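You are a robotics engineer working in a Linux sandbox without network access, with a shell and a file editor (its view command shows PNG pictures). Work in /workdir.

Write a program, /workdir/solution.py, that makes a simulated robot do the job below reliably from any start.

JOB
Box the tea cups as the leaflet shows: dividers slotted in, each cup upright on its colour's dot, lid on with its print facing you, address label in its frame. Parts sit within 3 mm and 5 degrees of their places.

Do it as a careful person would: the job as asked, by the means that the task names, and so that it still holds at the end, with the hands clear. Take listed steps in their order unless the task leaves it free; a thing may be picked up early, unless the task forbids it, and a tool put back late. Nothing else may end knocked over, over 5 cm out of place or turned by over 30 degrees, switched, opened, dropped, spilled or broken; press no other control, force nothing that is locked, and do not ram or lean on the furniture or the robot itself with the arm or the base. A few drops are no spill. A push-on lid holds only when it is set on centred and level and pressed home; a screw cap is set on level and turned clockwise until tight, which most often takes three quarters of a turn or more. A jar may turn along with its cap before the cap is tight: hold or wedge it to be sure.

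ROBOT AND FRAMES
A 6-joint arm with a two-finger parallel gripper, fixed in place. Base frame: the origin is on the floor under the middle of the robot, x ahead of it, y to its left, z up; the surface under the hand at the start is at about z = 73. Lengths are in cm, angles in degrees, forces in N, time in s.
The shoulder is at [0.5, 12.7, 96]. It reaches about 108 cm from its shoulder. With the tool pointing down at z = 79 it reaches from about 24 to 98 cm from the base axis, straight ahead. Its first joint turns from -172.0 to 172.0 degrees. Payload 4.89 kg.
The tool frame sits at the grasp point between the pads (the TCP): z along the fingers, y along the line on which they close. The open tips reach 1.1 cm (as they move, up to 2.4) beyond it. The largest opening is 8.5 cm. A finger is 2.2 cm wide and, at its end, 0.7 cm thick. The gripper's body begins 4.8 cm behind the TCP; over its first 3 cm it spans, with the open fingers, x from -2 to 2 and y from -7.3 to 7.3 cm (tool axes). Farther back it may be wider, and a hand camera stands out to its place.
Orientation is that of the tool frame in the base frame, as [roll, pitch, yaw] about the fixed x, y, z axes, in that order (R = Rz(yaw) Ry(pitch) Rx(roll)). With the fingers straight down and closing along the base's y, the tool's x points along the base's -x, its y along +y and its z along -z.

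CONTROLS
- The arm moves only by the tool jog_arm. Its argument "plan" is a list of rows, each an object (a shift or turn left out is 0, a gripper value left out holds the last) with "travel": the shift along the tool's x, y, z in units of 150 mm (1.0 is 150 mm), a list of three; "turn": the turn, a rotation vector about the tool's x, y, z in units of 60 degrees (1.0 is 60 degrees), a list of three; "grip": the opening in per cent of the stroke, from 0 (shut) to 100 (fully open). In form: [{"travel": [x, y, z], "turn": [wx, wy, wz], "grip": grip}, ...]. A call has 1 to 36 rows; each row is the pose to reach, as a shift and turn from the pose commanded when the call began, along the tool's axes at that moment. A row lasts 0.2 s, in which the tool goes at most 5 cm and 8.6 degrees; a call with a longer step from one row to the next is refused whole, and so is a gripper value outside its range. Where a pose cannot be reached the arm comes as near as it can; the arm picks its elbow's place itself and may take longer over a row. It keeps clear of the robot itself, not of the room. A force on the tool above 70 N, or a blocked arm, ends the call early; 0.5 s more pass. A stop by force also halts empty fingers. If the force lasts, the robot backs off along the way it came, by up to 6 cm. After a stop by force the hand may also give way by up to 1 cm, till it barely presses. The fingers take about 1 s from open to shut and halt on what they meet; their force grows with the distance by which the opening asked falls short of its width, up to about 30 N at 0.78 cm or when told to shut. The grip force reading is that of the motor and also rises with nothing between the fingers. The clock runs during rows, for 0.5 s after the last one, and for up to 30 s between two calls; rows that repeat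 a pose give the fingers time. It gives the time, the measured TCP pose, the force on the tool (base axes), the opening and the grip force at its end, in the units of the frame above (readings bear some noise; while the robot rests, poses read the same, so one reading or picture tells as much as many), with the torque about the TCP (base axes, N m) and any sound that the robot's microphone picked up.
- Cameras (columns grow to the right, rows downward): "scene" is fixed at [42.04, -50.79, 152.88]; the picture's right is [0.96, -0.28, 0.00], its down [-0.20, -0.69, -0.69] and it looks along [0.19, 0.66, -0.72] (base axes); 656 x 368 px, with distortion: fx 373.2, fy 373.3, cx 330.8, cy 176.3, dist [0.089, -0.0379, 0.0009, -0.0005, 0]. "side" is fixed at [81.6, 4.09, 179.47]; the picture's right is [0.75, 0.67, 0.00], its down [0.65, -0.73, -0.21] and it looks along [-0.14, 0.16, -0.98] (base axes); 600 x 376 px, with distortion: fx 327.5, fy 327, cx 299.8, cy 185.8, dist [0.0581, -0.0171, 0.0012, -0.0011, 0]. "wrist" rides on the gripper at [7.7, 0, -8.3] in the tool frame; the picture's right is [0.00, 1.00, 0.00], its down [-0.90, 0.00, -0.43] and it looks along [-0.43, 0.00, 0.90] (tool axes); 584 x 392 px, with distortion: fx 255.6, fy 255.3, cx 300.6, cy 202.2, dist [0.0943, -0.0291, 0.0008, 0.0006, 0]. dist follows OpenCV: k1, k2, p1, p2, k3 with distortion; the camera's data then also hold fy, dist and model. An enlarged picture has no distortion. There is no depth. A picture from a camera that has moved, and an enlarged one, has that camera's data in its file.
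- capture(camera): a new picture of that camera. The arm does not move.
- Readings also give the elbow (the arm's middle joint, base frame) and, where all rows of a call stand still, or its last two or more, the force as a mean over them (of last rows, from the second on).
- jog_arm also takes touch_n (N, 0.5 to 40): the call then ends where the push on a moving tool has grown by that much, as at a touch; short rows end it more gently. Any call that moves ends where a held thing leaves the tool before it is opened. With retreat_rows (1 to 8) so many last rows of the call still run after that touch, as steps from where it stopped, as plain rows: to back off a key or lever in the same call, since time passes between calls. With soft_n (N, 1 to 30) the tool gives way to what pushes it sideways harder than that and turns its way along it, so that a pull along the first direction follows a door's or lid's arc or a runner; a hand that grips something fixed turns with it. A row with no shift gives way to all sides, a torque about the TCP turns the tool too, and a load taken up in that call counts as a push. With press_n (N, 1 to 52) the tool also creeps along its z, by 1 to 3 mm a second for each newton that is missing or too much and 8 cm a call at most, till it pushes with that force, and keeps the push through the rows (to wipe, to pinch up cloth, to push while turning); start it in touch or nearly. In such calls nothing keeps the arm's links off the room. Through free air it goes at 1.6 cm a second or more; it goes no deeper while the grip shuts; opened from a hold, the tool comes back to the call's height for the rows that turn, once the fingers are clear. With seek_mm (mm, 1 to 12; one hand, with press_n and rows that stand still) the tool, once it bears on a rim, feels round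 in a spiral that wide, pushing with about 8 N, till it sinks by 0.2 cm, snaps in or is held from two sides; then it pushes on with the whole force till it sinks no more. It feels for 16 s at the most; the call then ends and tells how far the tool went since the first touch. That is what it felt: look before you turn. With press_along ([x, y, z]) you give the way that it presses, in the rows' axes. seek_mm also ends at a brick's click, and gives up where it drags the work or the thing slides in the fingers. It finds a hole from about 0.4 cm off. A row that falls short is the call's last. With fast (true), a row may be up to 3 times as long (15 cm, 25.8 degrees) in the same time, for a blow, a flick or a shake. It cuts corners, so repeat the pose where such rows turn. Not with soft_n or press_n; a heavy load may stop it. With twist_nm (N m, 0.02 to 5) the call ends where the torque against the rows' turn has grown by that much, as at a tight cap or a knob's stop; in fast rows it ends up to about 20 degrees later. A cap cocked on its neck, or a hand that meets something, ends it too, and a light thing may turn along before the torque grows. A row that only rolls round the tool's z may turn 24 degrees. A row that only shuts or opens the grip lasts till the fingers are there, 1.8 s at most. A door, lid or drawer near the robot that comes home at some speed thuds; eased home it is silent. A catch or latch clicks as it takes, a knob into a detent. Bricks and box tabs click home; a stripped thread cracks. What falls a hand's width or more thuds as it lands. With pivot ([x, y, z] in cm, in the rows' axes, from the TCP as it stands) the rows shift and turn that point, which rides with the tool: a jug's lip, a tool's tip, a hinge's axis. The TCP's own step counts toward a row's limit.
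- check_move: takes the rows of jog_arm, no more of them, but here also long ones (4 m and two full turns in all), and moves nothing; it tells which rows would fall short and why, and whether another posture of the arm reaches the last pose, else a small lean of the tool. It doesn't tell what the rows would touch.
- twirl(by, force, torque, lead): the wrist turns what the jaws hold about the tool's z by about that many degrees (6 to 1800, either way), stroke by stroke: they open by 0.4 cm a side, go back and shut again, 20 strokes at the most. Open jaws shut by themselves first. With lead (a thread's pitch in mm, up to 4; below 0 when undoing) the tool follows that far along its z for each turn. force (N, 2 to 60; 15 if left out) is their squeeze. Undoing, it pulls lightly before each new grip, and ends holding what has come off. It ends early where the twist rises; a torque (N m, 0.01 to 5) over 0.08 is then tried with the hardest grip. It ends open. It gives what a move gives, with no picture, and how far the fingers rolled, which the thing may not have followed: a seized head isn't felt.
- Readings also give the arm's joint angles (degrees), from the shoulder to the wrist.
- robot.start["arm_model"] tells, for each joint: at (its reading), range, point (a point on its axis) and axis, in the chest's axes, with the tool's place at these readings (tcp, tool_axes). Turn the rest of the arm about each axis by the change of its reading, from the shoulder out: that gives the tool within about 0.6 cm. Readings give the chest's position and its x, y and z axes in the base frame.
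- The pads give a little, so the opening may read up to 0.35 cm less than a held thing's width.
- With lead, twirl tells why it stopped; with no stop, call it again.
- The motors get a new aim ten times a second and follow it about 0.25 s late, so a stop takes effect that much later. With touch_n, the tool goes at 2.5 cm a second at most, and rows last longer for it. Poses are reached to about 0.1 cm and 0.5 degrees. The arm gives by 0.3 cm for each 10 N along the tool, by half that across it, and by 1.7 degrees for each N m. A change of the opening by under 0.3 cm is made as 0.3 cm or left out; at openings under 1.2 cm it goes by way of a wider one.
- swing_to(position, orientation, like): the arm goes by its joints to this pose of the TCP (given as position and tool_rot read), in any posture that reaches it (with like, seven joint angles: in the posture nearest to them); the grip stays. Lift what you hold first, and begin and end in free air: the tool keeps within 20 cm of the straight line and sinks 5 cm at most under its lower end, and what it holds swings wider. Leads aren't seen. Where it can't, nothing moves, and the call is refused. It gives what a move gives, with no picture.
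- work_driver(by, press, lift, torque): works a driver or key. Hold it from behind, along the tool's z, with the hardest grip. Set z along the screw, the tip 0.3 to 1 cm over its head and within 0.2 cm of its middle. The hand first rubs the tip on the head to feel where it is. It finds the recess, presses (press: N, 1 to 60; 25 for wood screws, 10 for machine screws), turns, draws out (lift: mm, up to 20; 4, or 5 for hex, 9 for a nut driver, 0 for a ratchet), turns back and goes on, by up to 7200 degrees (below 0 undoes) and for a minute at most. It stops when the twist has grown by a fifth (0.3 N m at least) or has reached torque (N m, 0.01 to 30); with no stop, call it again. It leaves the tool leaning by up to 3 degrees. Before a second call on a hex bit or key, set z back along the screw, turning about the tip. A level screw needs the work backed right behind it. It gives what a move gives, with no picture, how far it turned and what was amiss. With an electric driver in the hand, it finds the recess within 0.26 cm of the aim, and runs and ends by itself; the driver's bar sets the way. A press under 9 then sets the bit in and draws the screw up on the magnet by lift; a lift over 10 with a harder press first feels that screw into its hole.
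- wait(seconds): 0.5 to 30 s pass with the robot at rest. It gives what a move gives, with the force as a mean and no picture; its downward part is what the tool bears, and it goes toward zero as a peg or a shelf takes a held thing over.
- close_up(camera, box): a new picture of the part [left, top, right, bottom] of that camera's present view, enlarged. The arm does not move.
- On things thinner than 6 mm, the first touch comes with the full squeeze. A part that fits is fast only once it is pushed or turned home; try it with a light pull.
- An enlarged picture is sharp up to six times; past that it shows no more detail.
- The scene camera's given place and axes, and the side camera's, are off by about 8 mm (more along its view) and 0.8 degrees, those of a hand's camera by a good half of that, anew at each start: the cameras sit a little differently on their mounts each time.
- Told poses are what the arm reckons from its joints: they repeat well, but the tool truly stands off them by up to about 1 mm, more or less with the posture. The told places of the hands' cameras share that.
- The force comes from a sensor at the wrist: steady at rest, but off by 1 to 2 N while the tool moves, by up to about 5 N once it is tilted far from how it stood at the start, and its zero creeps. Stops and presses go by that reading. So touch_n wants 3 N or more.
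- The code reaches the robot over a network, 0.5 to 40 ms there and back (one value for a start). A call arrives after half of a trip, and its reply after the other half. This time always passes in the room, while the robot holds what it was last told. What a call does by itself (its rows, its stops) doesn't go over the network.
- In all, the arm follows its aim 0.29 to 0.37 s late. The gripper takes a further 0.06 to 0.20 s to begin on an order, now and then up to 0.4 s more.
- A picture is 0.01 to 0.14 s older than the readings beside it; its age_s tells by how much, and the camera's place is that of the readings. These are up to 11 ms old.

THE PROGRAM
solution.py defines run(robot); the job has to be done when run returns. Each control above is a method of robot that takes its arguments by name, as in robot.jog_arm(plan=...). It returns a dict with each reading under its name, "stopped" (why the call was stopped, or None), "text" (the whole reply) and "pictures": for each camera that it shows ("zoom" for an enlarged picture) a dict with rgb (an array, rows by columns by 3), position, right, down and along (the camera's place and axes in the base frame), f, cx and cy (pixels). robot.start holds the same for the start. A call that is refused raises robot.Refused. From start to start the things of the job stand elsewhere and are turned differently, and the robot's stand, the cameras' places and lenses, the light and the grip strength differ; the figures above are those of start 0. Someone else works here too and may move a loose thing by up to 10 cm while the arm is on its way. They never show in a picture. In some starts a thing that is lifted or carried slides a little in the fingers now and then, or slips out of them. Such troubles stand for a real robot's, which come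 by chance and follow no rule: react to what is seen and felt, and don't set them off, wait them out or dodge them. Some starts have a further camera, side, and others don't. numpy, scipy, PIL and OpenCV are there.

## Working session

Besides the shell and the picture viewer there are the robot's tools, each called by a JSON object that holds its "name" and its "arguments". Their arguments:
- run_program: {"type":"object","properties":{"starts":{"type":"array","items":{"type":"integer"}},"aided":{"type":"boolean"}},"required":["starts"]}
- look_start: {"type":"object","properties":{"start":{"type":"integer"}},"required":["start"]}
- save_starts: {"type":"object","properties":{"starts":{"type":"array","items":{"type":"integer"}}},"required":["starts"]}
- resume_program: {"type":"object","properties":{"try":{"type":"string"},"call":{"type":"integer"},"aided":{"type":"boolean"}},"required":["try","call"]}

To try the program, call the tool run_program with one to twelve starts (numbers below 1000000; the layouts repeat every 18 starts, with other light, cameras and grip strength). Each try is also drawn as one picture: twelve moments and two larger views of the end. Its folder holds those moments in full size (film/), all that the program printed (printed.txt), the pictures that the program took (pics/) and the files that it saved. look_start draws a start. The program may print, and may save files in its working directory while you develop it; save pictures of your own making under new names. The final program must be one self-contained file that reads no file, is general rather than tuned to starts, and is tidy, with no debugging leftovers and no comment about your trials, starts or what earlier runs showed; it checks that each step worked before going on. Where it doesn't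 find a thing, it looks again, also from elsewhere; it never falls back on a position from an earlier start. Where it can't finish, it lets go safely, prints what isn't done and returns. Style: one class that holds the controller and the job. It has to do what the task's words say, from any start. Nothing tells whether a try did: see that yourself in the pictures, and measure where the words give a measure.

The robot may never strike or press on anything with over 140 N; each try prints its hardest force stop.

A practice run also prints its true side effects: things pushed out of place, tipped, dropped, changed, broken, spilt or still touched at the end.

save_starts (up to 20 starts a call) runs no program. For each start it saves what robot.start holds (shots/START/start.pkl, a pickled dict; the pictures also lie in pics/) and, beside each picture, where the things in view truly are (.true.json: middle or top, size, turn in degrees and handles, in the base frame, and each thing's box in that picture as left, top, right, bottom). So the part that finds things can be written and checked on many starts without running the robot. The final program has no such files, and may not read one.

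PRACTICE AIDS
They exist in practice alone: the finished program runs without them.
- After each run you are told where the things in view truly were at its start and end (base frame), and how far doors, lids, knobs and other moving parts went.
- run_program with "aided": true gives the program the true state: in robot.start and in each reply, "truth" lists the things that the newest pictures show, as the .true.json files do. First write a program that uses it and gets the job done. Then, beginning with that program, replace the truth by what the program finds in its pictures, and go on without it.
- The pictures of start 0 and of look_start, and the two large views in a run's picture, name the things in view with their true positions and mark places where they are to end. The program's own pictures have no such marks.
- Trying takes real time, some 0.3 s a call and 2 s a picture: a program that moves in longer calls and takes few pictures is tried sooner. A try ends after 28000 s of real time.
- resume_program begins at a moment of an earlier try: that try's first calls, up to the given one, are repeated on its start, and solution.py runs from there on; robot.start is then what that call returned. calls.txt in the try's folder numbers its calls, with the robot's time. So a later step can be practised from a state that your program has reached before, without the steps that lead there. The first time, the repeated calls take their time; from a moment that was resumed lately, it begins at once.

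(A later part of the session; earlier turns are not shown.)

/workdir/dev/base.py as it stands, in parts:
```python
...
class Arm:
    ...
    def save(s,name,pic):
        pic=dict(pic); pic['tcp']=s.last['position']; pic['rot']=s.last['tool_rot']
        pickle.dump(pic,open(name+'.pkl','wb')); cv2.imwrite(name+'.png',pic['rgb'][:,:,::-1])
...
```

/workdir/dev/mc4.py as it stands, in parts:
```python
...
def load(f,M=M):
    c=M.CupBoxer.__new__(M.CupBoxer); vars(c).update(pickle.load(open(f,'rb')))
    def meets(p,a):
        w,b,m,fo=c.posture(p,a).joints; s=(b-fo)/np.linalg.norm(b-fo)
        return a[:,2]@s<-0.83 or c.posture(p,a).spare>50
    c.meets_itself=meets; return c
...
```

{"name": "run_program", "arguments": {"starts": [1012,1013,1014,1015,1016,1017,1018,1019,1020,1021,1022,1023]}}

```text
start 1012: the program ran to its end; ended at 931 s after 416 calls; force stops 0; side effects: none; picture: runs/103_start1012/film.png
truly, at the start (base frame, cm): long divider middle [65.0, 23.0, 75.5], turned -90.0 degrees; short divider middle [77.5, -7.0, 75.5], turned -90.0 degrees; short divider middle [82.0, -7.0, 75.5], turned -90.0 degrees; short divider middle [86.5, -7.0, 75.5], turned -90.0 degrees; short divider middle [91.0, -7.0, 75.5], turned -90.0 degrees; blue tea cup middle [56.6, 40.1, 76.1], turned -115.0 degrees; green tea cup middle [56.5, 31.5, 76.1], turned -55.0 degrees; yellow tea cup middle [66.0, 53.4, 76.1], turned -13.0 degrees; red tea cup middle [58.9, 20.1, 76.1], turned -171.0 degrees; white tea cup middle [84.4, 49.0, 76.1], turned 82.0 degrees; yellow tea cup middle [96.8, 39.9, 76.1], turned 89.0 degrees; red tea cup middle [70.6, 44.5, 76.1], turned 44.0 degrees; white tea cup middle [71.3, 25.1, 76.1], turned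 -164.0 degrees; blue tea cup middle [77.7, 37.6, 76.1], turned 83.0 degrees; green tea cup middle [63.9, 47.3, 76.1], turned -87.0 degrees; gift box lid middle [65.8, -12.0, 77.8], turned 104.0 degrees
truly, at the end (base frame, cm): long divider middle [82.5, 17.0, 76.2], turned -90.0 degrees; short divider middle [82.5, 24.3, 76.2], turned 0.0 degrees; short divider middle [82.6, 14.6, 76.2], turned 0.0 degrees; short divider middle [82.5, 9.6, 76.2], turned 0.0 degrees; short divider middle [82.5, 19.5, 76.2], turned 0.0 degrees; blue tea cup middle [84.9, 12.1, 77.3], turned -116.0 degrees; green tea cup middle [85.0, 7.2, 77.3], turned -55.0 degrees; yellow tea cup middle [84.9, 26.8, 77.3], turned -13.0 degrees; red tea cup middle [85.0, 22.0, 77.3], turned -178.0 degrees; white tea cup middle [80.0, 7.2, 77.3], turned 81.0 degrees; yellow tea cup middle [80.0, 17.0, 77.3], turned 89.0 degrees; red tea cup middle [80.1, 12.2, 77.3], turned 44.0 degrees; white tea cup middle [84.9, 17.0, 77.3], turned -164.0 degrees; blue tea cup middle [80.0, 26.9, 77.3], turned 82.0 degrees; green tea cup middle [80.1, 22.0, 77.3], turned -88.0 degrees; gift box lid middle [82.6, 17.1, 79.0], turned -90.0 degrees
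Trying again: a red cup is not where it was seen.
Trying again: a red cup slipped out of the fingers.
Done: the cups are boxed, the lid is on and the label is in its frame.

start 1013: the program ran to its end; ended at 794 s after 368 calls; force stops 0; side effects: none; picture: runs/103_start1013/film.png
truly, at the start (base frame, cm): long divider middle [50.0, 33.0, 75.5], turned -90.0 degrees; short divider middle [62.5, 3.0, 75.5], turned -90.0 degrees; short divider middle [67.0, 3.0, 75.5], turned -90.0 degrees; short divider middle [71.5, 3.0, 75.5], turned -90.0 degrees; short divider middle [76.0, 3.0, 75.5], turned -90.0 degrees; blue tea cup middle [44.8, 23.6, 76.1], turned 101.0 degrees; green tea cup middle [44.7, 45.2, 76.1], turned -65.0 degrees; yellow tea cup middle [41.8, 32.2, 76.1], turned 103.0 degrees; red tea cup middle [62.5, 55.1, 76.1], turned -151.0 degrees; white tea cup middle [71.0, 46.5, 76.1], turned 59.0 degrees; yellow tea cup middle [55.9, 24.5, 76.1], turned -129.0 degrees; red tea cup middle [59.5, 64.0, 76.1], turned -18.0 degrees; white tea cup middle [56.6, 39.0, 76.1], turned -47.0 degrees; blue tea cup middle [90.7, 52.5, 76.1], turned -51.0 degrees; green tea cup middle [54.8, 49.3, 76.1], turned -18.0 degrees; gift box lid middle [48.9, 0.7, 77.8], turned -91.0 degrees
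truly, at the end (base frame, cm): long divider middle [67.5, 27.0, 76.2], turned -90.0 degrees; short divider middle [67.5, 29.4, 76.2], turned 180.0 degrees; short divider middle [67.5, 24.5, 76.2], turned -180.0 degrees; short divider middle [67.5, 34.4, 76.2], turned -180.0 degrees; short divider middle [67.5, 19.6, 76.2], turned -180.0 degrees; blue tea cup middle [69.9, 22.2, 77.3], turned 101.0 degrees; green tea cup middle [70.0, 17.2, 77.3], turned -66.0 degrees; yellow tea cup middle [70.0, 36.9, 77.3], turned 103.0 degrees; red tea cup middle [70.0, 31.9, 77.3], turned -151.0 degrees; white tea cup middle [65.0, 17.2, 77.3], turned 59.0 degrees; yellow tea cup middle [65.1, 27.0, 77.3], turned -129.0 degrees; red tea cup middle [65.0, 22.2, 77.3], turned -18.0 degrees; white tea cup middle [70.0, 27.0, 77.3], turned -51.0 degrees; blue tea cup middle [65.0, 36.8, 77.3], turned -55.0 degrees; green tea cup middle [65.0, 31.9, 77.3], turned -17.0 degrees; gift box lid middle [67.5, 27.0, 79.0], turned -90.0 degrees
Done: the cups are boxed, the lid is on and the label is in its frame.

start 1014: the program ran to its end; ended at 877 s after 379 calls; force stops 0; side effects: none; picture: runs/103_start1014/film.png
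truly, at the start (base frame, cm): long divider middle [50.0, 18.0, 75.5], turned -90.0 degrees; short divider middle [62.5, -12.0, 75.5], turned -90.0 degrees; short divider middle [67.0, -12.0, 75.5], turned -90.0 degrees; short divider middle [71.5, -12.0, 75.5], turned -90.0 degrees; short divider middle [76.0, -12.0, 75.5], turned -90.0 degrees; blue tea cup middle [88.8, 37.1, 76.1], turned 34.0 degrees; green tea cup middle [79.5, 34.0, 76.1], turned 60.0 degrees; yellow tea cup middle [57.2, 29.2, 76.1], turned -167.0 degrees; red tea cup middle [67.9, 31.6, 76.1], turned 149.0 degrees; white tea cup middle [53.4, 37.4, 76.1], turned 140.0 degrees; yellow tea cup middle [81.3, 42.7, 76.1], turned 86.0 degrees; red tea cup middle [56.8, 10.6, 76.1], turned 171.0 degrees; white tea cup middle [70.9, 40.0, 76.1], turned 54.0 degrees; blue tea cup middle [63.0, 40.2, 76.1], turned 91.0 degrees; green tea cup middle [74.5, 48.2, 76.1], turned -154.0 degrees; gift box lid middle [52.2, -14.2, 77.8], turned -85.0 degrees
truly, at the end (base frame, cm): long divider middle [67.5, 12.0, 76.2], turned -90.0 degrees; short divider middle [67.6, 4.7, 76.2], turned 0.0 degrees; short divider middle [67.5, 14.5, 76.2], turned 0.0 degrees; short divider middle [67.6, 19.4, 76.2], turned 0.0 degrees; short divider middle [67.5, 9.6, 76.2], turned 0.0 degrees; blue tea cup middle [65.1, 21.8, 77.3], turned 33.0 degrees; green tea cup middle [70.0, 2.2, 77.3], turned 43.0 degrees; yellow tea cup middle [70.0, 21.8, 77.3], turned -166.0 degrees; red tea cup middle [65.1, 7.2, 77.3], turned 149.0 degrees; white tea cup middle [69.9, 12.1, 77.3], turned 140.0 degrees; yellow tea cup middle [65.0, 12.1, 77.3], turned 85.0 degrees; red tea cup middle [70.0, 16.9, 77.3], turned 161.0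 degrees; white tea cup middle [65.1, 2.3, 77.3], turned 54.0 degrees; blue tea cup middle [69.9, 7.1, 77.3], turned 91.0 degrees; green tea cup middle [65.1, 16.9, 77.3], turned -154.0 degrees; gift box lid middle [67.6, 12.1, 79.0], turned -90.0 degrees
Trying again: a green cup is not where it was seen.
Done: the cups are boxed, the lid is on and the label is in its frame.

start 1015: the program ran to its end; ended at 789 s after 355 calls; force stops 0; side effects: none; picture: runs/103_start1015/film.png
truly, at the start (base frame, cm): long divider middle [55.0, 28.0, 75.5], turned -90.0 degrees; short divider middle [67.5, -2.0, 75.5], turned -90.0 degrees; short divider middle [72.0, -2.0, 75.5], turned -90.0 degrees; short divider middle [76.5, -2.0, 75.5], turned -90.0 degrees; short divider middle [81.0, -2.0, 75.5], turned -90.0 degrees; blue tea cup middle [82.2, 56.8, 76.1], turned 22.0 degrees; green tea cup middle [60.6, 35.5, 76.1], turned 102.0 degrees; yellow tea cup middle [61.7, 43.3, 76.1], turned 162.0 degrees; red tea cup middle [55.0, 55.6, 76.1], turned 135.0 degrees; white tea cup middle [69.4, 42.0, 76.1], turned -147.0 degrees; yellow tea cup middle [76.9, 42.0, 76.1], turned 113.0 degrees; red tea cup middle [63.7, 52.0, 76.1], turned -65.0 degrees; white tea cup middle [72.9, 50.2, 76.1], turned 74.0 degrees; blue tea cup middle [73.7, 57.9, 76.1], turned -132.0 degrees; green tea cup middle [60.8, 24.9, 76.1], turned 120.0 degrees; gift box lid middle [56.9, -4.0, 77.8], turned 87.0 degrees
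truly, at the end (base frame, cm): long divider middle [72.5, 22.0, 76.2], turned -90.0 degrees; short divider middle [72.5, 14.6, 76.2], turned 0.0 degrees; short divider middle [72.5, 19.5, 76.2], turned 0.0 degrees; short divider middle [72.5, 29.3, 76.2], turned 0.0 degrees; short divider middle [72.5, 24.4, 76.2], turned 0.0 degrees; blue tea cup middle [70.0, 31.8, 77.3], turned 23.0 degrees; green tea cup middle [70.0, 26.9, 77.3], turned 102.0 degrees; yellow tea cup middle [75.0, 31.8, 77.3], turned 162.0 degrees; red tea cup middle [74.8, 26.9, 77.3], turned 135.0 degrees; white tea cup middle [74.9, 22.0, 77.3], turned -147.0 degrees; yellow tea cup middle [70.0, 22.0, 77.3], turned 113.0 degrees; red tea cup middle [70.1, 17.1, 77.3], turned -65.0 degrees; white tea cup middle [70.1, 12.1, 77.3], turned 73.0 degrees; blue tea cup middle [74.9, 17.1, 77.3], turned -132.0 degrees; green tea cup middle [75.0, 12.3, 77.3], turned 120.0 degrees; gift box lid middle [72.6, 22.0, 79.0], turned -90.0 degrees
Done: the cups are boxed, the lid is on and the label is in its frame.

start 1016: the program ran to its end; ended at 795 s after 347 calls; force stops 0; side effects: none; picture: runs/103_start1016/film.png
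truly, at the start (base frame, cm): long divider middle [70.0, 13.0, 75.5], turned -90.0 degrees; short divider middle [82.5, -17.0, 75.5], turned -90.0 degrees; short divider middle [87.0, -17.0, 75.5], turned -90.0 degrees; short divider middle [91.5, -17.0, 75.5], turned -90.0 degrees; short divider middle [96.0, -17.0, 75.5], turned -90.0 degrees; blue tea cup middle [85.4, 33.8, 76.1], turned 24.0 degrees; green tea cup middle [65.6, 5.8, 76.1], turned -103.0 degrees; yellow tea cup middle [65.5, 14.8, 76.1], turned 118.0 degrees; red tea cup middle [79.1, 25.9, 76.1], turned 165.0 degrees; white tea cup middle [86.4, 25.4, 76.1], turned -60.0 degrees; yellow tea cup middle [93.6, 41.5, 76.1], turned -62.0 degrees; red tea cup middle [62.7, 26.4, 76.1], turned 30.0 degrees; white tea cup middle [69.6, 43.2, 76.1], turned 160.0 degrees; blue tea cup middle [77.2, 11.3, 76.1], turned 107.0 degrees; green tea cup middle [77.8, 36.5, 76.1], turned 42.0 degrees; gift box lid middle [69.5, -15.5, 77.8], turned 98.0 degrees
truly, at the end (base frame, cm): long divider middle [87.6, 7.1, 76.2], turned -90.0 degrees; short divider middle [87.6, 9.5, 76.2], turned 0.0 degrees; short divider middle [87.6, 4.6, 76.2], turned 0.0 degrees; short divider middle [87.5, -0.3, 76.2], turned 0.0 degrees; short divider middle [87.6, 14.4, 76.2], turned 0.0 degrees; blue tea cup middle [85.1, 16.9, 77.3], turned 24.0 degrees; green tea cup middle [90.0, -2.7, 77.3], turned -104.0 degrees; yellow tea cup middle [89.9, 16.8, 77.3], turned 118.0 degrees; red tea cup middle [85.0, 2.2, 77.3], turned 166.0 degrees; white tea cup middle [85.0, -2.7, 77.3], turned -55.0 degrees; yellow tea cup middle [85.1, 7.1, 77.3], turned -62.0 degrees; red tea cup middle [90.0, 11.9, 77.3], turned 29.0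 degrees; white tea cup middle [89.9, 7.0, 77.3], turned 161.0 degrees; blue tea cup middle [90.0, 2.1, 77.3], turned 88.0 degrees; green tea cup middle [85.1, 11.9, 77.3], turned 42.0 degrees; gift box lid middle [87.6, 7.0, 79.0], turned -90.0 degrees
Done: the cups are boxed, the lid is on and the label is in its frame.

start 1017: the program ran to its end; ended at 873 s after 383 calls; force stops 0; side effects: none; picture: runs/103_start1017/film.png
truly, at the start (base frame, cm): long divider middle [55.0, 23.0, 75.5], turned -90.0 degrees; short divider middle [67.5, -7.0, 75.5], turned -90.0 degrees; short divider middle [72.0, -7.0, 75.5], turned -90.0 degrees; short divider middle [76.5, -7.0, 75.5], turned -90.0 degrees; short divider middle [81.0, -7.0, 75.5], turned -90.0 degrees; blue tea cup middle [60.3, 38.1, 76.1], turned -29.0 degrees; green tea cup middle [70.0, 45.4, 76.1], turned -101.0 degrees; yellow tea cup middle [50.2, 51.5, 76.1], turned -130.0 degrees; red tea cup middle [48.7, 42.9, 76.1], turned 105.0 degrees; white tea cup middle [78.1, 48.7, 76.1], turned 99.0 degrees; yellow tea cup middle [78.5, 39.0, 76.1], turned 132.0 degrees; red tea cup middle [64.3, 55.8, 76.1], turned 40.0 degrees; white tea cup middle [94.4, 47.0, 76.1], turned 145.0 degrees; blue tea cup middle [61.7, 28.9, 76.1], turned -38.0 degrees; green tea cup middle [62.8, 47.0, 76.1], turned 101.0 degrees; gift box lid middle [56.1, -6.4, 77.8], turned -94.0 degrees
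truly, at the end (base frame, cm): long divider middle [72.5, 17.0, 76.2], turned -90.0 degrees; short divider middle [72.5, 19.4, 76.2], turned 0.0 degrees; short divider middle [72.5, 14.5, 76.2], turned 0.0 degrees; short divider middle [72.5, 24.3, 76.2], turned 0.0 degrees; short divider middle [72.5, 9.6, 76.2], turned 0.0 degrees; blue tea cup middle [70.0, 26.8, 77.3], turned -30.0 degrees; green tea cup middle [70.1, 21.9, 77.3], turned -101.0 degrees; yellow tea cup middle [75.0, 26.8, 77.3], turned -130.0 degrees; red tea cup middle [74.9, 22.0, 77.3], turned 105.0 degrees; white tea cup middle [74.9, 17.0, 77.3], turned 99.0 degrees; yellow tea cup middle [70.1, 17.0, 77.3], turned 133.0 degrees; red tea cup middle [70.0, 12.1, 77.3], turned 40.0 degrees; white tea cup middle [69.9, 7.2, 77.3], turned 145.0 degrees; blue tea cup middle [75.0, 12.1, 77.3], turned -47.0 degrees; green tea cup middle [74.9, 7.2, 77.3], turned 100.0 degrees; gift box lid middle [72.5, 17.0, 79.0], turned -90.0 degrees
Trying again: a white cup is not where it was seen.
Done: the cups are boxed, the lid is on and the label is in its frame.

start 1018: the program ran to its end; ended at 1145 s after 550 calls; force stops 0; side effects: none; picture: runs/103_start1018/film.png
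truly, at the start (base frame, cm): long divider middle [65.0, 23.0, 75.5], turned -90.0 degrees; short divider middle [77.5, -7.0, 75.5], turned -90.0 degrees; short divider middle [82.0, -7.0, 75.5], turned -90.0 degrees; short divider middle [86.5, -7.0, 75.5], turned -90.0 degrees; short divider middle [91.0, -7.0, 75.5], turned -90.0 degrees; blue tea cup middle [75.0, 36.6, 76.1], turned 3.0 degrees; green tea cup middle [78.9, 51.7, 76.1], turned -76.0 degrees; yellow tea cup middle [89.8, 54.7, 76.1], turned -44.0 degrees; red tea cup middle [71.8, 43.2, 76.1], turned 30.0 degrees; white tea cup middle [93.4, 35.5, 76.1], turned -35.0 degrees; yellow tea cup middle [94.9, 28.8, 76.1], turned -84.0 degrees; red tea cup middle [70.1, 22.6, 76.1], turned 65.0 degrees; white tea cup middle [68.6, 52.4, 76.1], turned 38.0 degrees; blue tea cup middle [98.5, 48.9, 76.1], turned 117.0 degrees; green tea cup middle [59.4, 32.4, 76.1], turned 119.0 degrees; gift box lid middle [65.2, -8.2, 77.8], turned -93.0 degrees
truly, at the end (base frame, cm): long divider middle [82.5, 17.0, 76.2], turned -90.0 degrees; short divider middle [82.5, 24.4, 76.2], turned 0.0 degrees; short divider middle [82.5, 19.5, 76.2], turned 0.0 degrees; short divider middle [82.5, 9.7, 76.2], turned 0.0 degrees; short divider middle [82.5, 14.5, 76.2], turned 0.0 degrees; blue tea cup middle [85.0, 12.2, 77.3], turned 27.0 degrees; green tea cup middle [84.8, 7.3, 77.3], turned -77.0 degrees; yellow tea cup middle [80.0, 17.1, 77.3], turned -45.0 degrees; red tea cup middle [80.2, 12.1, 77.3], turned 29.0 degrees; white tea cup middle [80.0, 7.2, 77.3], turned -39.0 degrees; yellow tea cup middle [85.0, 26.9, 77.3], turned -84.0 degrees; red tea cup middle [84.9, 22.0, 77.3], turned 65.0 degrees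; white tea cup middle [85.0, 17.1, 77.3], turned 28.0 degrees; blue tea cup middle [80.1, 26.9, 77.3], turned 138.0 degrees; green tea cup middle [80.0, 22.0, 77.3], turned 134.0 degrees; gift box lid middle [82.6, 17.1, 79.0], turned -90.0 degrees
Trying again: a green cup slipped out of the fingers.
Trying again: a blue cup is not where it was seen.
Trying again: a blue cup slipped out of the fingers.
Done: the cups are boxed, the lid is on and the label is in its frame.

start 1019: the program ran to its end; ended at 771 s after 371 calls; force stops 0; side effects: none; picture: runs/103_start1019/film.png
truly, at the start (base frame, cm): long divider middle [60.0, 23.0, 75.5], turned -90.0 degrees; short divider middle [72.5, -7.0, 75.5], turned -90.0 degrees; short divider middle [77.0, -7.0, 75.5], turned -90.0 degrees; short divider middle [81.5, -7.0, 75.5], turned -90.0 degrees; short divider middle [86.0, -7.0, 75.5], turned -90.0 degrees; blue tea cup middle [64.9, 7.8, 76.1], turned -27.0 degrees; green tea cup middle [83.6, 46.3, 76.1], turned 2.0 degrees; yellow tea cup middle [67.8, 35.2, 76.1], turned 77.0 degrees; red tea cup middle [55.5, 47.1, 76.1], turned 136.0 degrees; white tea cup middle [76.1, 45.2, 76.1], turned -57.0 degrees; yellow tea cup middle [66.3, 16.4, 76.1], turned -81.0 degrees; red tea cup middle [53.8, 35.2, 76.1], turned 107.0 degrees; white tea cup middle [78.0, 37.5, 76.1], turned -6.0 degrees; blue tea cup middle [97.4, 41.2, 76.1], turned -98.0 degrees; green tea cup middle [65.1, 24.3, 76.1], turned 112.0 degrees; gift box lid middle [60.7, -10.8, 77.8], turned -94.0 degrees
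truly, at the end (base frame, cm): long divider middle [77.5, 17.0, 76.2], turned -90.0 degrees; short divider middle [77.4, 19.4, 76.2], turned 0.0 degrees; short divider middle [77.5, 24.3, 76.2], turned 0.0 degrees; short divider middle [77.5, 9.6, 76.2], turned 0.0 degrees; short divider middle [77.5, 14.6, 76.2], turned 0.0 degrees; blue tea cup middle [80.0, 12.0, 77.3], turned -37.0 degrees; green tea cup middle [75.1, 22.0, 77.3], turned 2.0 degrees; yellow tea cup middle [75.0, 17.0, 77.3], turned 72.0 degrees; red tea cup middle [75.1, 12.2, 77.3], turned 135.0 degrees; white tea cup middle [75.0, 7.3, 77.3], turned -57.0 degrees; red tea cup middle [80.0, 22.0, 77.3], turned 107.0 degrees; white tea cup middle [80.0, 17.0, 77.3], turned -7.0 degrees; blue tea cup middle [75.0, 26.8, 77.3], turned -98.0 degrees; green tea cup middle [80.0, 7.2, 77.3], turned 112.0 degrees; gift box lid middle [77.6, 17.1, 79.0], turned -90.0 degrees; white address label middle [77.6, 8.5, 81.0], turned -90.0 degrees
Done: the cups are boxed, the lid is on and the label is in its frame.

start 1020: the program ran to its end; ended at 914 s after 413 calls; force stops 0; side effects: none; picture: runs/103_start1020/film.png
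truly, at the start (base frame, cm): long divider middle [70.0, 28.0, 75.5], turned -90.0 degrees; short divider middle [82.5, -2.0, 75.5], turned -90.0 degrees; short divider middle [87.0, -2.0, 75.5], turned -90.0 degrees; short divider middle [91.5, -2.0, 75.5], turned -90.0 degrees; short divider middle [96.0, -2.0, 75.5], turned -90.0 degrees; blue tea cup middle [76.9, 20.2, 76.1], turned -165.0 degrees; green tea cup middle [76.2, 51.7, 76.1], turned 70.0 degrees; yellow tea cup middle [63.0, 55.9, 76.1], turned 158.0 degrees; red tea cup middle [62.8, 43.3, 76.1], turned -25.0 degrees; white tea cup middle [65.5, 33.1, 76.1], turned 45.0 degrees; yellow tea cup middle [89.7, 42.5, 76.1], turned 167.0 degrees; red tea cup middle [70.5, 58.5, 76.1], turned 92.0 degrees; white tea cup middle [78.1, 59.5, 76.1], turned 177.0 degrees; blue tea cup middle [90.5, 57.2, 76.1], turned 50.0 degrees; green tea cup middle [69.8, 52.3, 76.1], turned 7.0 degrees; gift box lid middle [72.1, 0.2, 77.8], turned -94.0 degrees
truly, at the end (base frame, cm): long divider middle [87.4, 22.1, 76.2], turned -90.0 degrees; short divider middle [87.5, 24.5, 76.2], turned 0.0 degrees; short divider middle [87.4, 19.6, 76.2], turned 0.0 degrees; short divider middle [87.4, 14.7, 76.2], turned 0.0 degrees; short divider middle [87.4, 29.5, 76.2], turned 0.0 degrees; blue tea cup middle [89.8, 17.1, 77.3], turned -150.0 degrees; green tea cup middle [84.9, 27.0, 77.3], turned 69.0 degrees; yellow tea cup middle [89.8, 31.7, 77.3], turned 158.0 degrees; red tea cup middle [89.9, 27.0, 77.3], turned -24.0 degrees; white tea cup middle [89.8, 22.1, 77.3], turned 45.0 degrees; yellow tea cup middle [85.0, 22.1, 77.3], turned 168.0 degrees; red tea cup middle [84.9, 17.2, 77.3], turned 93.0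 degrees; white tea cup middle [84.9, 12.1, 77.3], turned 177.0 degrees; blue tea cup middle [84.8, 32.0, 77.3], turned 50.0 degrees; green tea cup middle [89.9, 12.2, 77.3], turned 12.0 degrees; gift box lid middle [87.5, 22.1, 79.0], turned -90.0 degrees
Done: the cups are boxed, the lid is on and the label is in its frame.

start 1021: the program ran to its end; ended at 888 s after 387 calls; force stops 0; side effects: none; picture: runs/103_start1021/film.png
truly, at the start (base frame, cm): long divider middle [60.0, 33.0, 75.5], turned -90.0 degrees; short divider middle [72.5, 3.0, 75.5], turned -90.0 degrees; short divider middle [77.0, 3.0, 75.5], turned -90.0 degrees; short divider middle [81.5, 3.0, 75.5], turned -90.0 degrees; short divider middle [86.0, 3.0, 75.5], turned -90.0 degrees; blue tea cup middle [53.0, 35.6, 76.1], turned 82.0 degrees; green tea cup middle [62.9, 53.9, 76.1], turned 4.0 degrees; yellow tea cup middle [63.3, 65.1, 76.1], turned -143.0 degrees; red tea cup middle [66.7, 23.3, 76.1], turned -90.0 degrees; white tea cup middle [90.3, 57.6, 76.1], turned 87.0 degrees; yellow tea cup middle [66.4, 34.2, 76.1], turned 175.0 degrees; red tea cup middle [72.8, 54.0, 76.1], turned 115.0 degrees; white tea cup middle [64.5, 45.8, 76.1], turned 158.0 degrees; blue tea cup middle [83.5, 51.5, 76.1], turned -178.0 degrees; green tea cup middle [55.5, 50.4, 76.1], turned 129.0 degrees; gift box lid middle [62.0, 0.9, 77.8], turned -82.0 degrees
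truly, at the end (base frame, cm): long divider middle [77.5, 27.1, 76.2], turned -90.0 degrees; short divider middle [77.5, 29.5, 76.2], turned -180.0 degrees; short divider middle [77.4, 34.4, 76.2], turned -180.0 degrees; short divider middle [77.5, 19.7, 76.2], turned 180.0 degrees; short divider middle [77.5, 24.6, 76.2], turned 180.0 degrees; blue tea cup middle [79.9, 22.1, 77.3], turned 82.0 degrees; green tea cup middle [75.0, 31.9, 77.3], turned 10.0 degrees; yellow tea cup middle [75.0, 27.1, 77.3], turned -143.0 degrees; red tea cup middle [79.9, 31.9, 77.3], turned -100.0 degrees; white tea cup middle [75.1, 17.2, 77.3], turned 147.0 degrees; yellow tea cup middle [80.0, 36.9, 77.3], turned 171.0 degrees; red tea cup middle [75.0, 22.2, 77.3], turned 116.0 degrees; white tea cup middle [79.9, 27.0, 77.3], turned 159.0 degrees; blue tea cup middle [75.0, 36.9, 77.3], turned -178.0 degrees; green tea cup middle [80.0, 17.2, 77.3], turned 130.0 degrees; gift box lid middle [77.6, 27.0, 79.0], turned -90.0 degrees
Trying again: a green cup is not where it was seen.
Done: the cups are boxed, the lid is on and the label is in its frame.

start 1022: the program ran to its end; ended at 922 s after 381 calls; force stops 0; side effects: none; picture: runs/103_start1022/film.png
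truly, at the start (base frame, cm): long divider middle [65.0, 28.0, 75.5], turned -90.0 degrees; short divider middle [77.5, -2.0, 75.5], turned -90.0 degrees; short divider middle [82.0, -2.0, 75.5], turned -90.0 degrees; short divider middle [86.5, -2.0, 75.5], turned -90.0 degrees; short divider middle [91.0, -2.0, 75.5], turned -90.0 degrees; blue tea cup middle [82.9, 59.6, 76.1], turned 71.0 degrees; green tea cup middle [92.9, 51.8, 76.1], turned 72.0 degrees; yellow tea cup middle [60.2, 58.3, 76.1], turned 29.0 degrees; red tea cup middle [69.8, 42.7, 76.1], turned -111.0 degrees; white tea cup middle [59.8, 48.8, 76.1], turned 95.0 degrees; yellow tea cup middle [85.9, 43.6, 76.1], turned -96.0 degrees; red tea cup middle [57.4, 33.2, 76.1], turned -65.0 degrees; white tea cup middle [69.8, 53.0, 76.1], turned 10.0 degrees; blue tea cup middle [81.5, 50.3, 76.1], turned 78.0 degrees; green tea cup middle [77.2, 39.3, 76.1], turned 17.0 degrees; gift box lid middle [63.2, -5.1, 77.8], turned -88.0 degrees
truly, at the end (base frame, cm): long divider middle [82.5, 22.0, 76.2], turned -90.0 degrees; short divider middle [82.4, 29.3, 76.2], turned 0.0 degrees; short divider middle [82.5, 19.6, 76.2], turned 0.0 degrees; short divider middle [82.5, 14.6, 76.2], turned 0.0 degrees; short divider middle [82.5, 24.4, 76.2], turned 0.0 degrees; blue tea cup middle [80.1, 31.8, 77.3], turned 71.0 degrees; green tea cup middle [80.0, 27.0, 77.3], turned 72.0 degrees; yellow tea cup middle [84.9, 31.9, 77.3], turned 29.0 degrees; red tea cup middle [80.1, 17.1, 77.3], turned -112.0 degrees; white tea cup middle [85.1, 22.0, 77.3], turned 95.0 degrees; yellow tea cup middle [80.2, 22.0, 77.3], turned -96.0 degrees; red tea cup middle [85.0, 26.9, 77.3], turned -64.0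 degrees; white tea cup middle [80.1, 12.2, 77.3], turned 10.0 degrees; blue tea cup middle [85.0, 17.2, 77.3], turned 78.0 degrees; green tea cup middle [85.0, 12.2, 77.3], turned 27.0 degrees; gift box lid middle [82.5, 22.0, 79.0], turned -90.0 degrees
Trying again: a divider slipped out of the fingers.
Done: the cups are boxed, the lid is on and the label is in its frame.

start 1023: the program ran to its end; ended at 856 s after 458 calls; force stops 0; side effects: none; picture: runs/103_start1023/film.png
truly, at the start (base frame, cm): long divider middle [65.0, 23.0, 75.5], turned -90.0 degrees; short divider middle [77.5, -7.0, 75.5], turned -90.0 degrees; short divider middle [82.0, -7.0, 75.5], turned -90.0 degrees; short divider middle [86.5, -7.0, 75.5], turned -90.0 degrees; short divider middle [91.0, -7.0, 75.5], turned -90.0 degrees; blue tea cup middle [70.2, 29.7, 76.1], turned -113.0 degrees; green tea cup middle [71.9, 14.8, 76.1], turned 52.0 degrees; yellow tea cup middle [101.7, 45.4, 76.1], turned -54.0 degrees; red tea cup middle [63.3, 53.0, 76.1], turned 28.0 degrees; white tea cup middle [77.6, 36.8, 76.1], turned 147.0 degrees; yellow tea cup middle [94.7, 48.5, 76.1], turned 105.0 degrees; red tea cup middle [88.2, 44.0, 76.1], turned 175.0 degrees; white tea cup middle [59.3, 36.0, 76.1], turned 154.0 degrees; blue tea cup middle [76.9, 46.0, 76.1], turned -98.0 degrees; green tea cup middle [57.6, 29.0, 76.1], turned 110.0 degrees; gift box lid middle [65.2, -6.8, 77.8], turned -95.0 degrees
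truly, at the end (base frame, cm): long divider middle [82.5, 17.0, 76.2], turned -90.0 degrees; short divider middle [82.5, 24.4, 76.2], turned 0.0 degrees; short divider middle [82.5, 14.6, 76.2], turned 0.0 degrees; short divider middle [82.6, 9.7, 76.2], turned 0.0 degrees; short divider middle [82.5, 19.5, 76.2], turned 0.0 degrees; blue tea cup middle [85.0, 12.1, 77.3], turned -113.0 degrees; green tea cup middle [80.0, 21.9, 77.3], turned 37.0 degrees; yellow tea cup middle [80.1, 17.0, 77.3], turned -70.0 degrees; red tea cup middle [85.0, 22.0, 77.3], turned 28.0 degrees; white tea cup middle [80.0, 7.1, 77.3], turned 147.0 degrees; yellow tea cup middle [84.9, 26.8, 77.3], turned 107.0 degrees; red tea cup middle [80.1, 12.0, 77.3], turned 175.0 degrees; white tea cup middle [85.0, 17.0, 77.3], turned 154.0 degrees; blue tea cup middle [80.0, 26.9, 77.3], turned -98.0 degrees; green tea cup middle [85.0, 7.2, 77.3], turned 111.0 degrees; gift box lid middle [82.5, 17.0, 79.0], turned -89.0 degrees
Done: the cups are boxed, the lid is on and the label is in its frame.
```

```bash
cd /workdir; cat dev/ends.py; python3 dev/ends.py 103; ls runs/103_start1019; ls runs/103_start1019/film; ls runs/103_start1019/pics | tail -12; ls runs/103_start1019/pics | wc -l
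```

```text
import sys,glob
from PIL import Image,ImageDraw
ims=[]
for d in sorted(glob.glob('/workdir/runs/%s*'%sys.argv[1])):
    im=Image.open(d+'/film.png').convert('RGB'); w,h=im.size
    t=im.crop((660,590,1260,h)).resize((400,273),Image.LANCZOS); ImageDraw.Draw(t).text((4,4),d.split('/')[-1],fill=(0,255,255)); ims.append(t)
m=Image.new('RGB',(1600,273*((len(ims)+3)//4)))
for i,t in enumerate(ims): m.paste(t,(400*(i%4),273*(i//4)))
m.save('/workdir/v/ends_%s.png'%sys.argv[1])
calls.txt
film
film.png
pics
printed.txt
solution.py
00_0s.png
01_25s.png
02_75s.png
03_106s.png
04_147s.png
05_190s.png
06_240s.png
07_310s.png
08_393s.png
09_516s.png
10_641s.png
11_771s.png
364_wrist.json
364_wrist.png
377_wrist.json
377_wrist.png
380_wrist.json
380_wrist.png
391_wrist.json
391_wrist.png
400_wrist.json
400_wrist.png
415_wrist.json
415_wrist.png
144
```

View /workdir/runs/103_start1019/film.png

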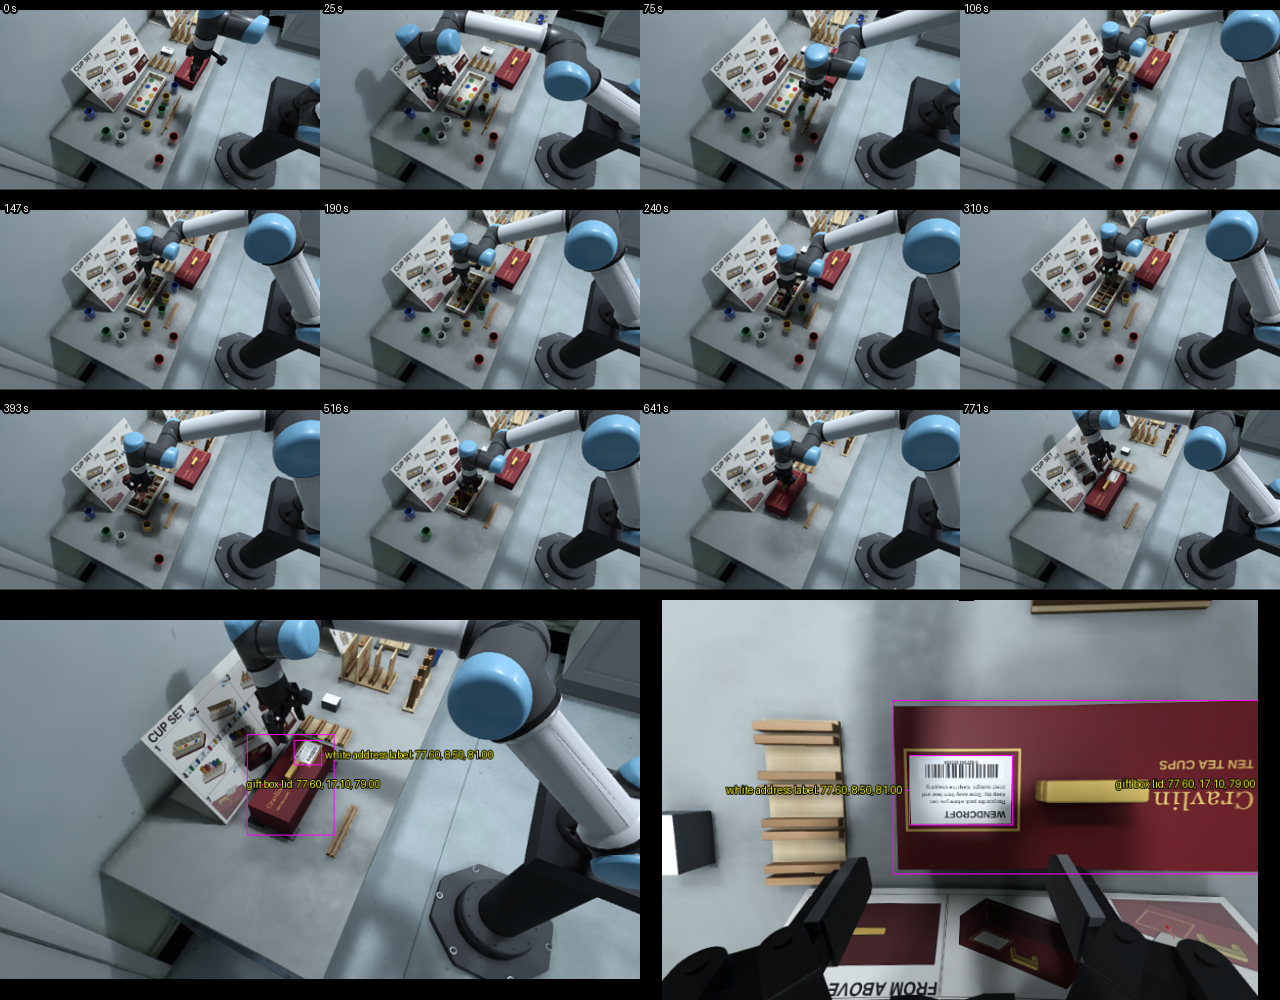

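```bash
cd /workdir && cat > dev/open103.py <<'E'
import sys,glob,json,re
import numpy as np
from PIL import Image,ImageDraw
run=sys.argv[1]
ims=[]
for d in sorted(glob.glob('/workdir/runs/%s_*'%run)):
    js=sorted(glob.glob(d+'/pics/*_wrist.json'))
    P=[(j,json.load(open(j))) for j in js]
    if d.endswith('1019'):
        print(P[-1][1])
        for j,p in P[-22:]: print(j[-14:],np.round(p['position'],1))
E
python3 dev/open103.py 103
```

```text
{'position': [77.17, 8.63, 97.08], 'right': [-0.0048, 1.0, -0.0032], 'down': [0.9954, 0.0052, 0.0958], 'along': [0.0958, -0.0028, -0.9954], 'f': 255.6, 'cx': 300.6, 'cy': 202.2, 'fy': 255.3, 'dist': [0.0943, -0.0291, 0.0008, 0.0006, 0], 'model': 'radial', 'age_s': 0.016}
269_wrist.json [78.  51.8 96.8]
271_wrist.json [78.2 51.8 92.3]
282_wrist.json [69.6 27.4 93.6]
307_wrist.json [86.6 47.4 86.8]
309_wrist.json [86.8 47.2 82.2]
320_wrist.json [79.1 46.6 96.8]
322_wrist.json [79.  46.6 92.3]
331_wrist.json [69.6 32.3 93.6]
334_wrist.json [ 57.9 -10.7 105.7]
336_wrist.json [ 58.9 -25.1  98.8]
338_wrist.json [ 58.9 -13.   98.8]
340_wrist.json [ 59.9 -18.3  95.4]
345_wrist.json [ 77.4   9.3 100.7]
354_wrist.json [ 75.1  17.1 106.9]
356_wrist.json [ 76.4   2.6 100.1]
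358_wrist.json [ 76.4  14.6 100. ]
364_wrist.json [ 80.6 -18.2  93.5]
377_wrist.json [69.8 15.1 91.4]
380_wrist.json [69.8 15.1 91.2]
391_wrist.json [69.8  7.6 91.7]
400_wrist.json [77.1  8.7 97.1]
415_wrist.json [77.2  8.6 97.1]
```

View /workdir/v/ends_103.png

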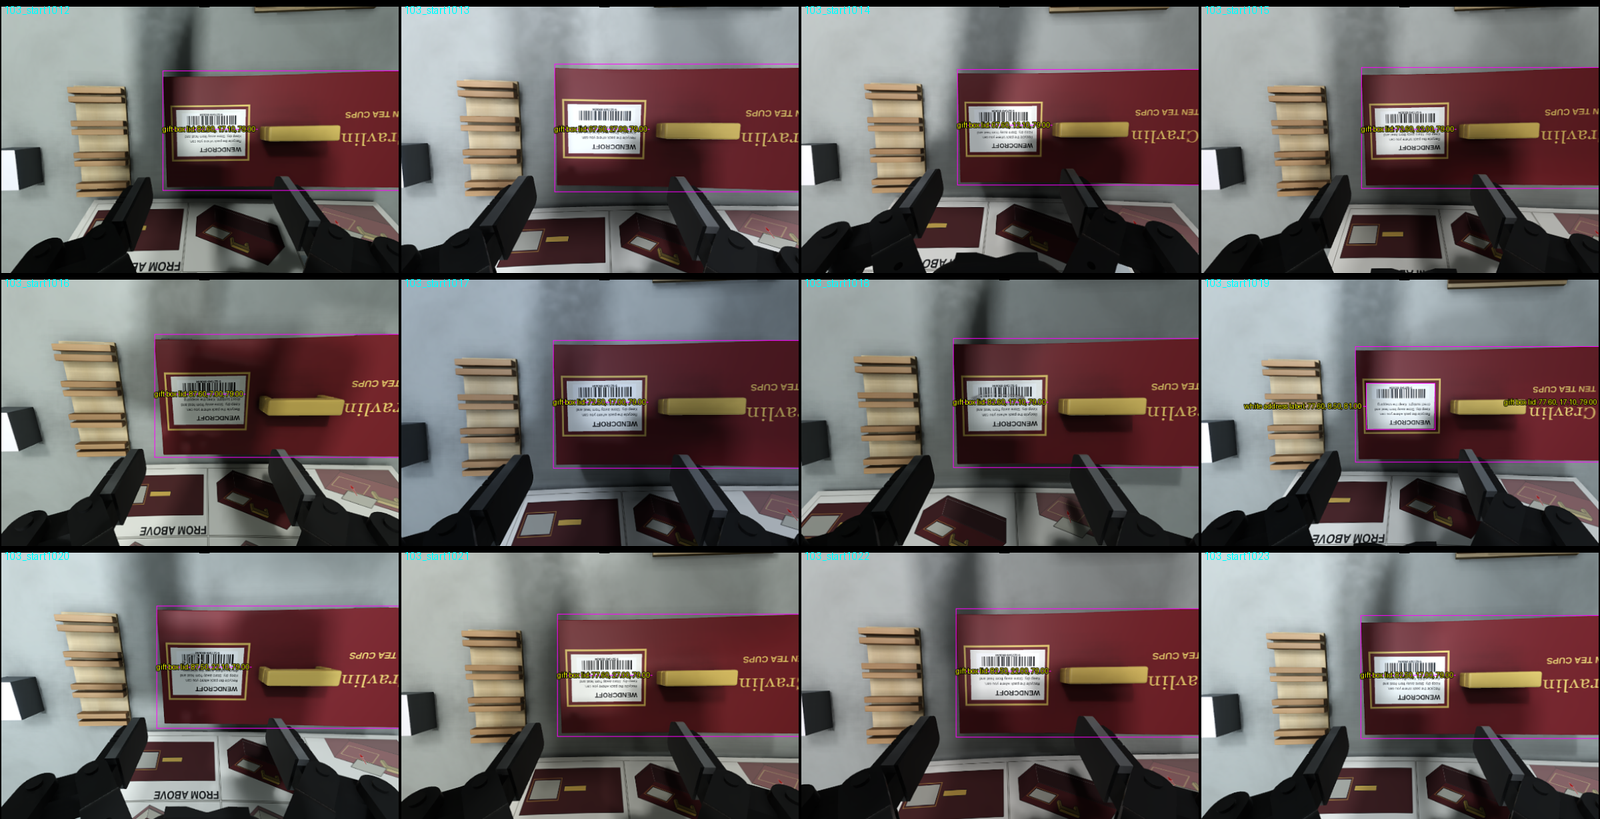

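```bash
cd /workdir && cat > dev/open103.py <<'E'
import sys,glob,json
import numpy as np, cv2
from PIL import Image,ImageDraw
run=sys.argv[1]
BOX={1012:(82.5,17),1013:(67.5,27),1014:(67.5,12),1015:(72.5,22),1016:(87.5,7),1017:(72.5,17),1018:(82.5,17),1019:(77.5,17),1020:(87.5,22),1021:(77.5,27),1022:(82.5,22),1023:(82.5,17)}
def rect(j,p,centre,half,res):
    im=cv2.imread(j[:-5]+'.png')[:,:,::-1]
    R=np.array([p['right'],p['down'],p['along']])
    xs=np.arange(half[0],-half[0],-res); ys=np.arange(half[1],-half[1],-res)
    G=np.stack(np.broadcast_arrays(centre[0]+xs[:,None],centre[1]+ys[None],centre[2]),-1).reshape(-1,3)
    L=(G-p['position'])@R.T
    K=np.array([[p['f'],0,p['cx']],[0,p['fy'],p['cy']],[0,0,1]])
    uv=cv2.projectPoints(L,np.zeros(3),np.zeros(3),K,np.array(p['dist'],float))[0].reshape(len(xs),len(ys),2).astype(np.float32)
    return cv2.remap(np.ascontiguousarray(im),uv[...,0],uv[...,1],cv2.INTER_CUBIC)
tiles=[];labs=[]
for d in sorted(glob.glob('/workdir/runs/%s_*'%run)):
    s=int(d.split('start')[-1]); bx,by=BOX[s]
    P=[(j,json.load(open(j))) for j in sorted(glob.glob(d+'/pics/*_wrist.json'))]
    k=max(i for i,(j,p) in enumerate(P[:-6]) if 92.5<p['position'][2]<94.6 and p['position'][1]>by and abs(p['position'][0]-bx)<13)
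    t=Image.open(P[k][0][:-5]+'.png').convert('RGB').resize((400,268),Image.LANCZOS); ImageDraw.Draw(t).text((4,4),'%d %s'%(s,P[k][0][-14:]),fill=(0,255,255)); tiles.append(t)
    j,p=P[-1]; res=0.02
    r=rect(j,p,(bx,by-8.42,81.05),(4,5.2),res).astype(np.float32)
    white=r.min(-1); lin=white**2
    gold=np.clip(r[...,1]-r[...,2],0,None)
    H,W=white.shape
    def edges(axis,side,band):
        out=[]
        for c in band:
            sl=(slice(c-8,c+8),slice(None)) if axis==1 else (slice(None),slice(c-8,c+8))
            w=lin[sl].mean(1-axis); g=gold[sl].mean(1-axis)
            n=len(w); mid=n//2
            if side<0: w=w[::-1]; g=g[::-1]
            h=(3.7,4.1) if axis==1 else (2.5,2.9)
            a,b=int(mid+(h[0]-0.5)/res),int(mid+(h[0]+0.5)/res)
            dw=-np.gradient(cv2.GaussianBlur(w[None],(0,0),2)[0]); e=a+np.argmax(dw[a:b])
            a=e+2; b=min(n,int(e+1.0/res)); gg=cv2.GaussianBlur(g[None],(0,0),2)[0]; f=a+np.argmax(gg[a:b])
            out.append((f-e)*res)
        return np.array(out)
    rows=H//2+np.array([-80,-40,0,40,80]); cols=W//2+np.array([-140,-70,0,70,140])
    gl,gr=edges(1,-1,rows),edges(1,1,rows); gt,gb=edges(0,-1,cols),edges(0,1,cols)
    dy=(gl-gr).mean()/2; dx=(gt-gb).mean()/2
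    ang=np.degrees(np.polyfit((cols-W//2)*res,(gt-gb)/2,1)[0])
    print(s,'label off the frame: along %.1f mm, across %.1f mm, total %.1f mm, turn %.1f deg'%(dy*10,dx*10,np.hypot(dx,dy)*10,ang),'gaps',[round(float(g.mean()),2) for g in (gl,gr,gt,gb)])
    t=Image.fromarray(np.uint8(np.clip(r,0,255))).resize((400,308)); ImageDraw.Draw(t).text((4,4),str(s),fill=(0,255,255)); labs.append(t)
for name,ts in (('open',tiles),('labs',labs)):
    w,h=ts[0].size; m=Image.new('RGB',(4*w,3*h))
    for i,t in enumerate(ts): m.paste(t,(w*(i%4),h*(i//4)))
    m.save('/workdir/v/%s_%s.png'%(name,run))
E
python3 dev/open103.py 103
```

```text
1012 label off the frame: along 1.4 mm, across 0.3 mm, total 1.5 mm, turn 0.2 deg gaps [0.33, 0.04, 0.44, 0.38]
1013 label off the frame: along -0.3 mm, across 0.5 mm, total 0.6 mm, turn -0.4 deg gaps [0.41, 0.47, 0.49, 0.39]
1014 label off the frame: along 0.6 mm, across 0.4 mm, total 0.8 mm, turn -0.5 deg gaps [0.46, 0.33, 0.45, 0.37]
1015 label off the frame: along -0.7 mm, across 0.5 mm, total 0.8 mm, turn -0.5 deg gaps [0.35, 0.48, 0.46, 0.37]
1016 label off the frame: along -1.5 mm, across 1.5 mm, total 2.1 mm, turn -0.5 deg gaps [0.27, 0.57, 0.57, 0.27]
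1017 label off the frame: along -0.5 mm, across 0.5 mm, total 0.7 mm, turn -0.4 deg gaps [0.4, 0.5, 0.49, 0.4]
1018 label off the frame: along -0.2 mm, across 0.3 mm, total 0.4 mm, turn -0.5 deg gaps [0.42, 0.47, 0.49, 0.43]
1019 label off the frame: along -1.1 mm, across 0.5 mm, total 1.2 mm, turn 0.2 deg gaps [0.04, 0.27, 0.45, 0.36]
1020 label off the frame: along 0.5 mm, across 0.5 mm, total 0.8 mm, turn -0.1 deg gaps [0.46, 0.35, 0.46, 0.35]
1021 label off the frame: along -0.5 mm, across 0.1 mm, total 0.5 mm, turn 0.0 deg gaps [0.38, 0.47, 0.44, 0.42]
1022 label off the frame: along -1.1 mm, across -1.9 mm, total 2.1 mm, turn 0.9 deg gaps [0.35, 0.56, 0.45, 0.82]
1023 label off the frame: along -0.5 mm, across -0.4 mm, total 0.6 mm, turn 0.6 deg gaps [0.37, 0.46, 0.38, 0.45]
```

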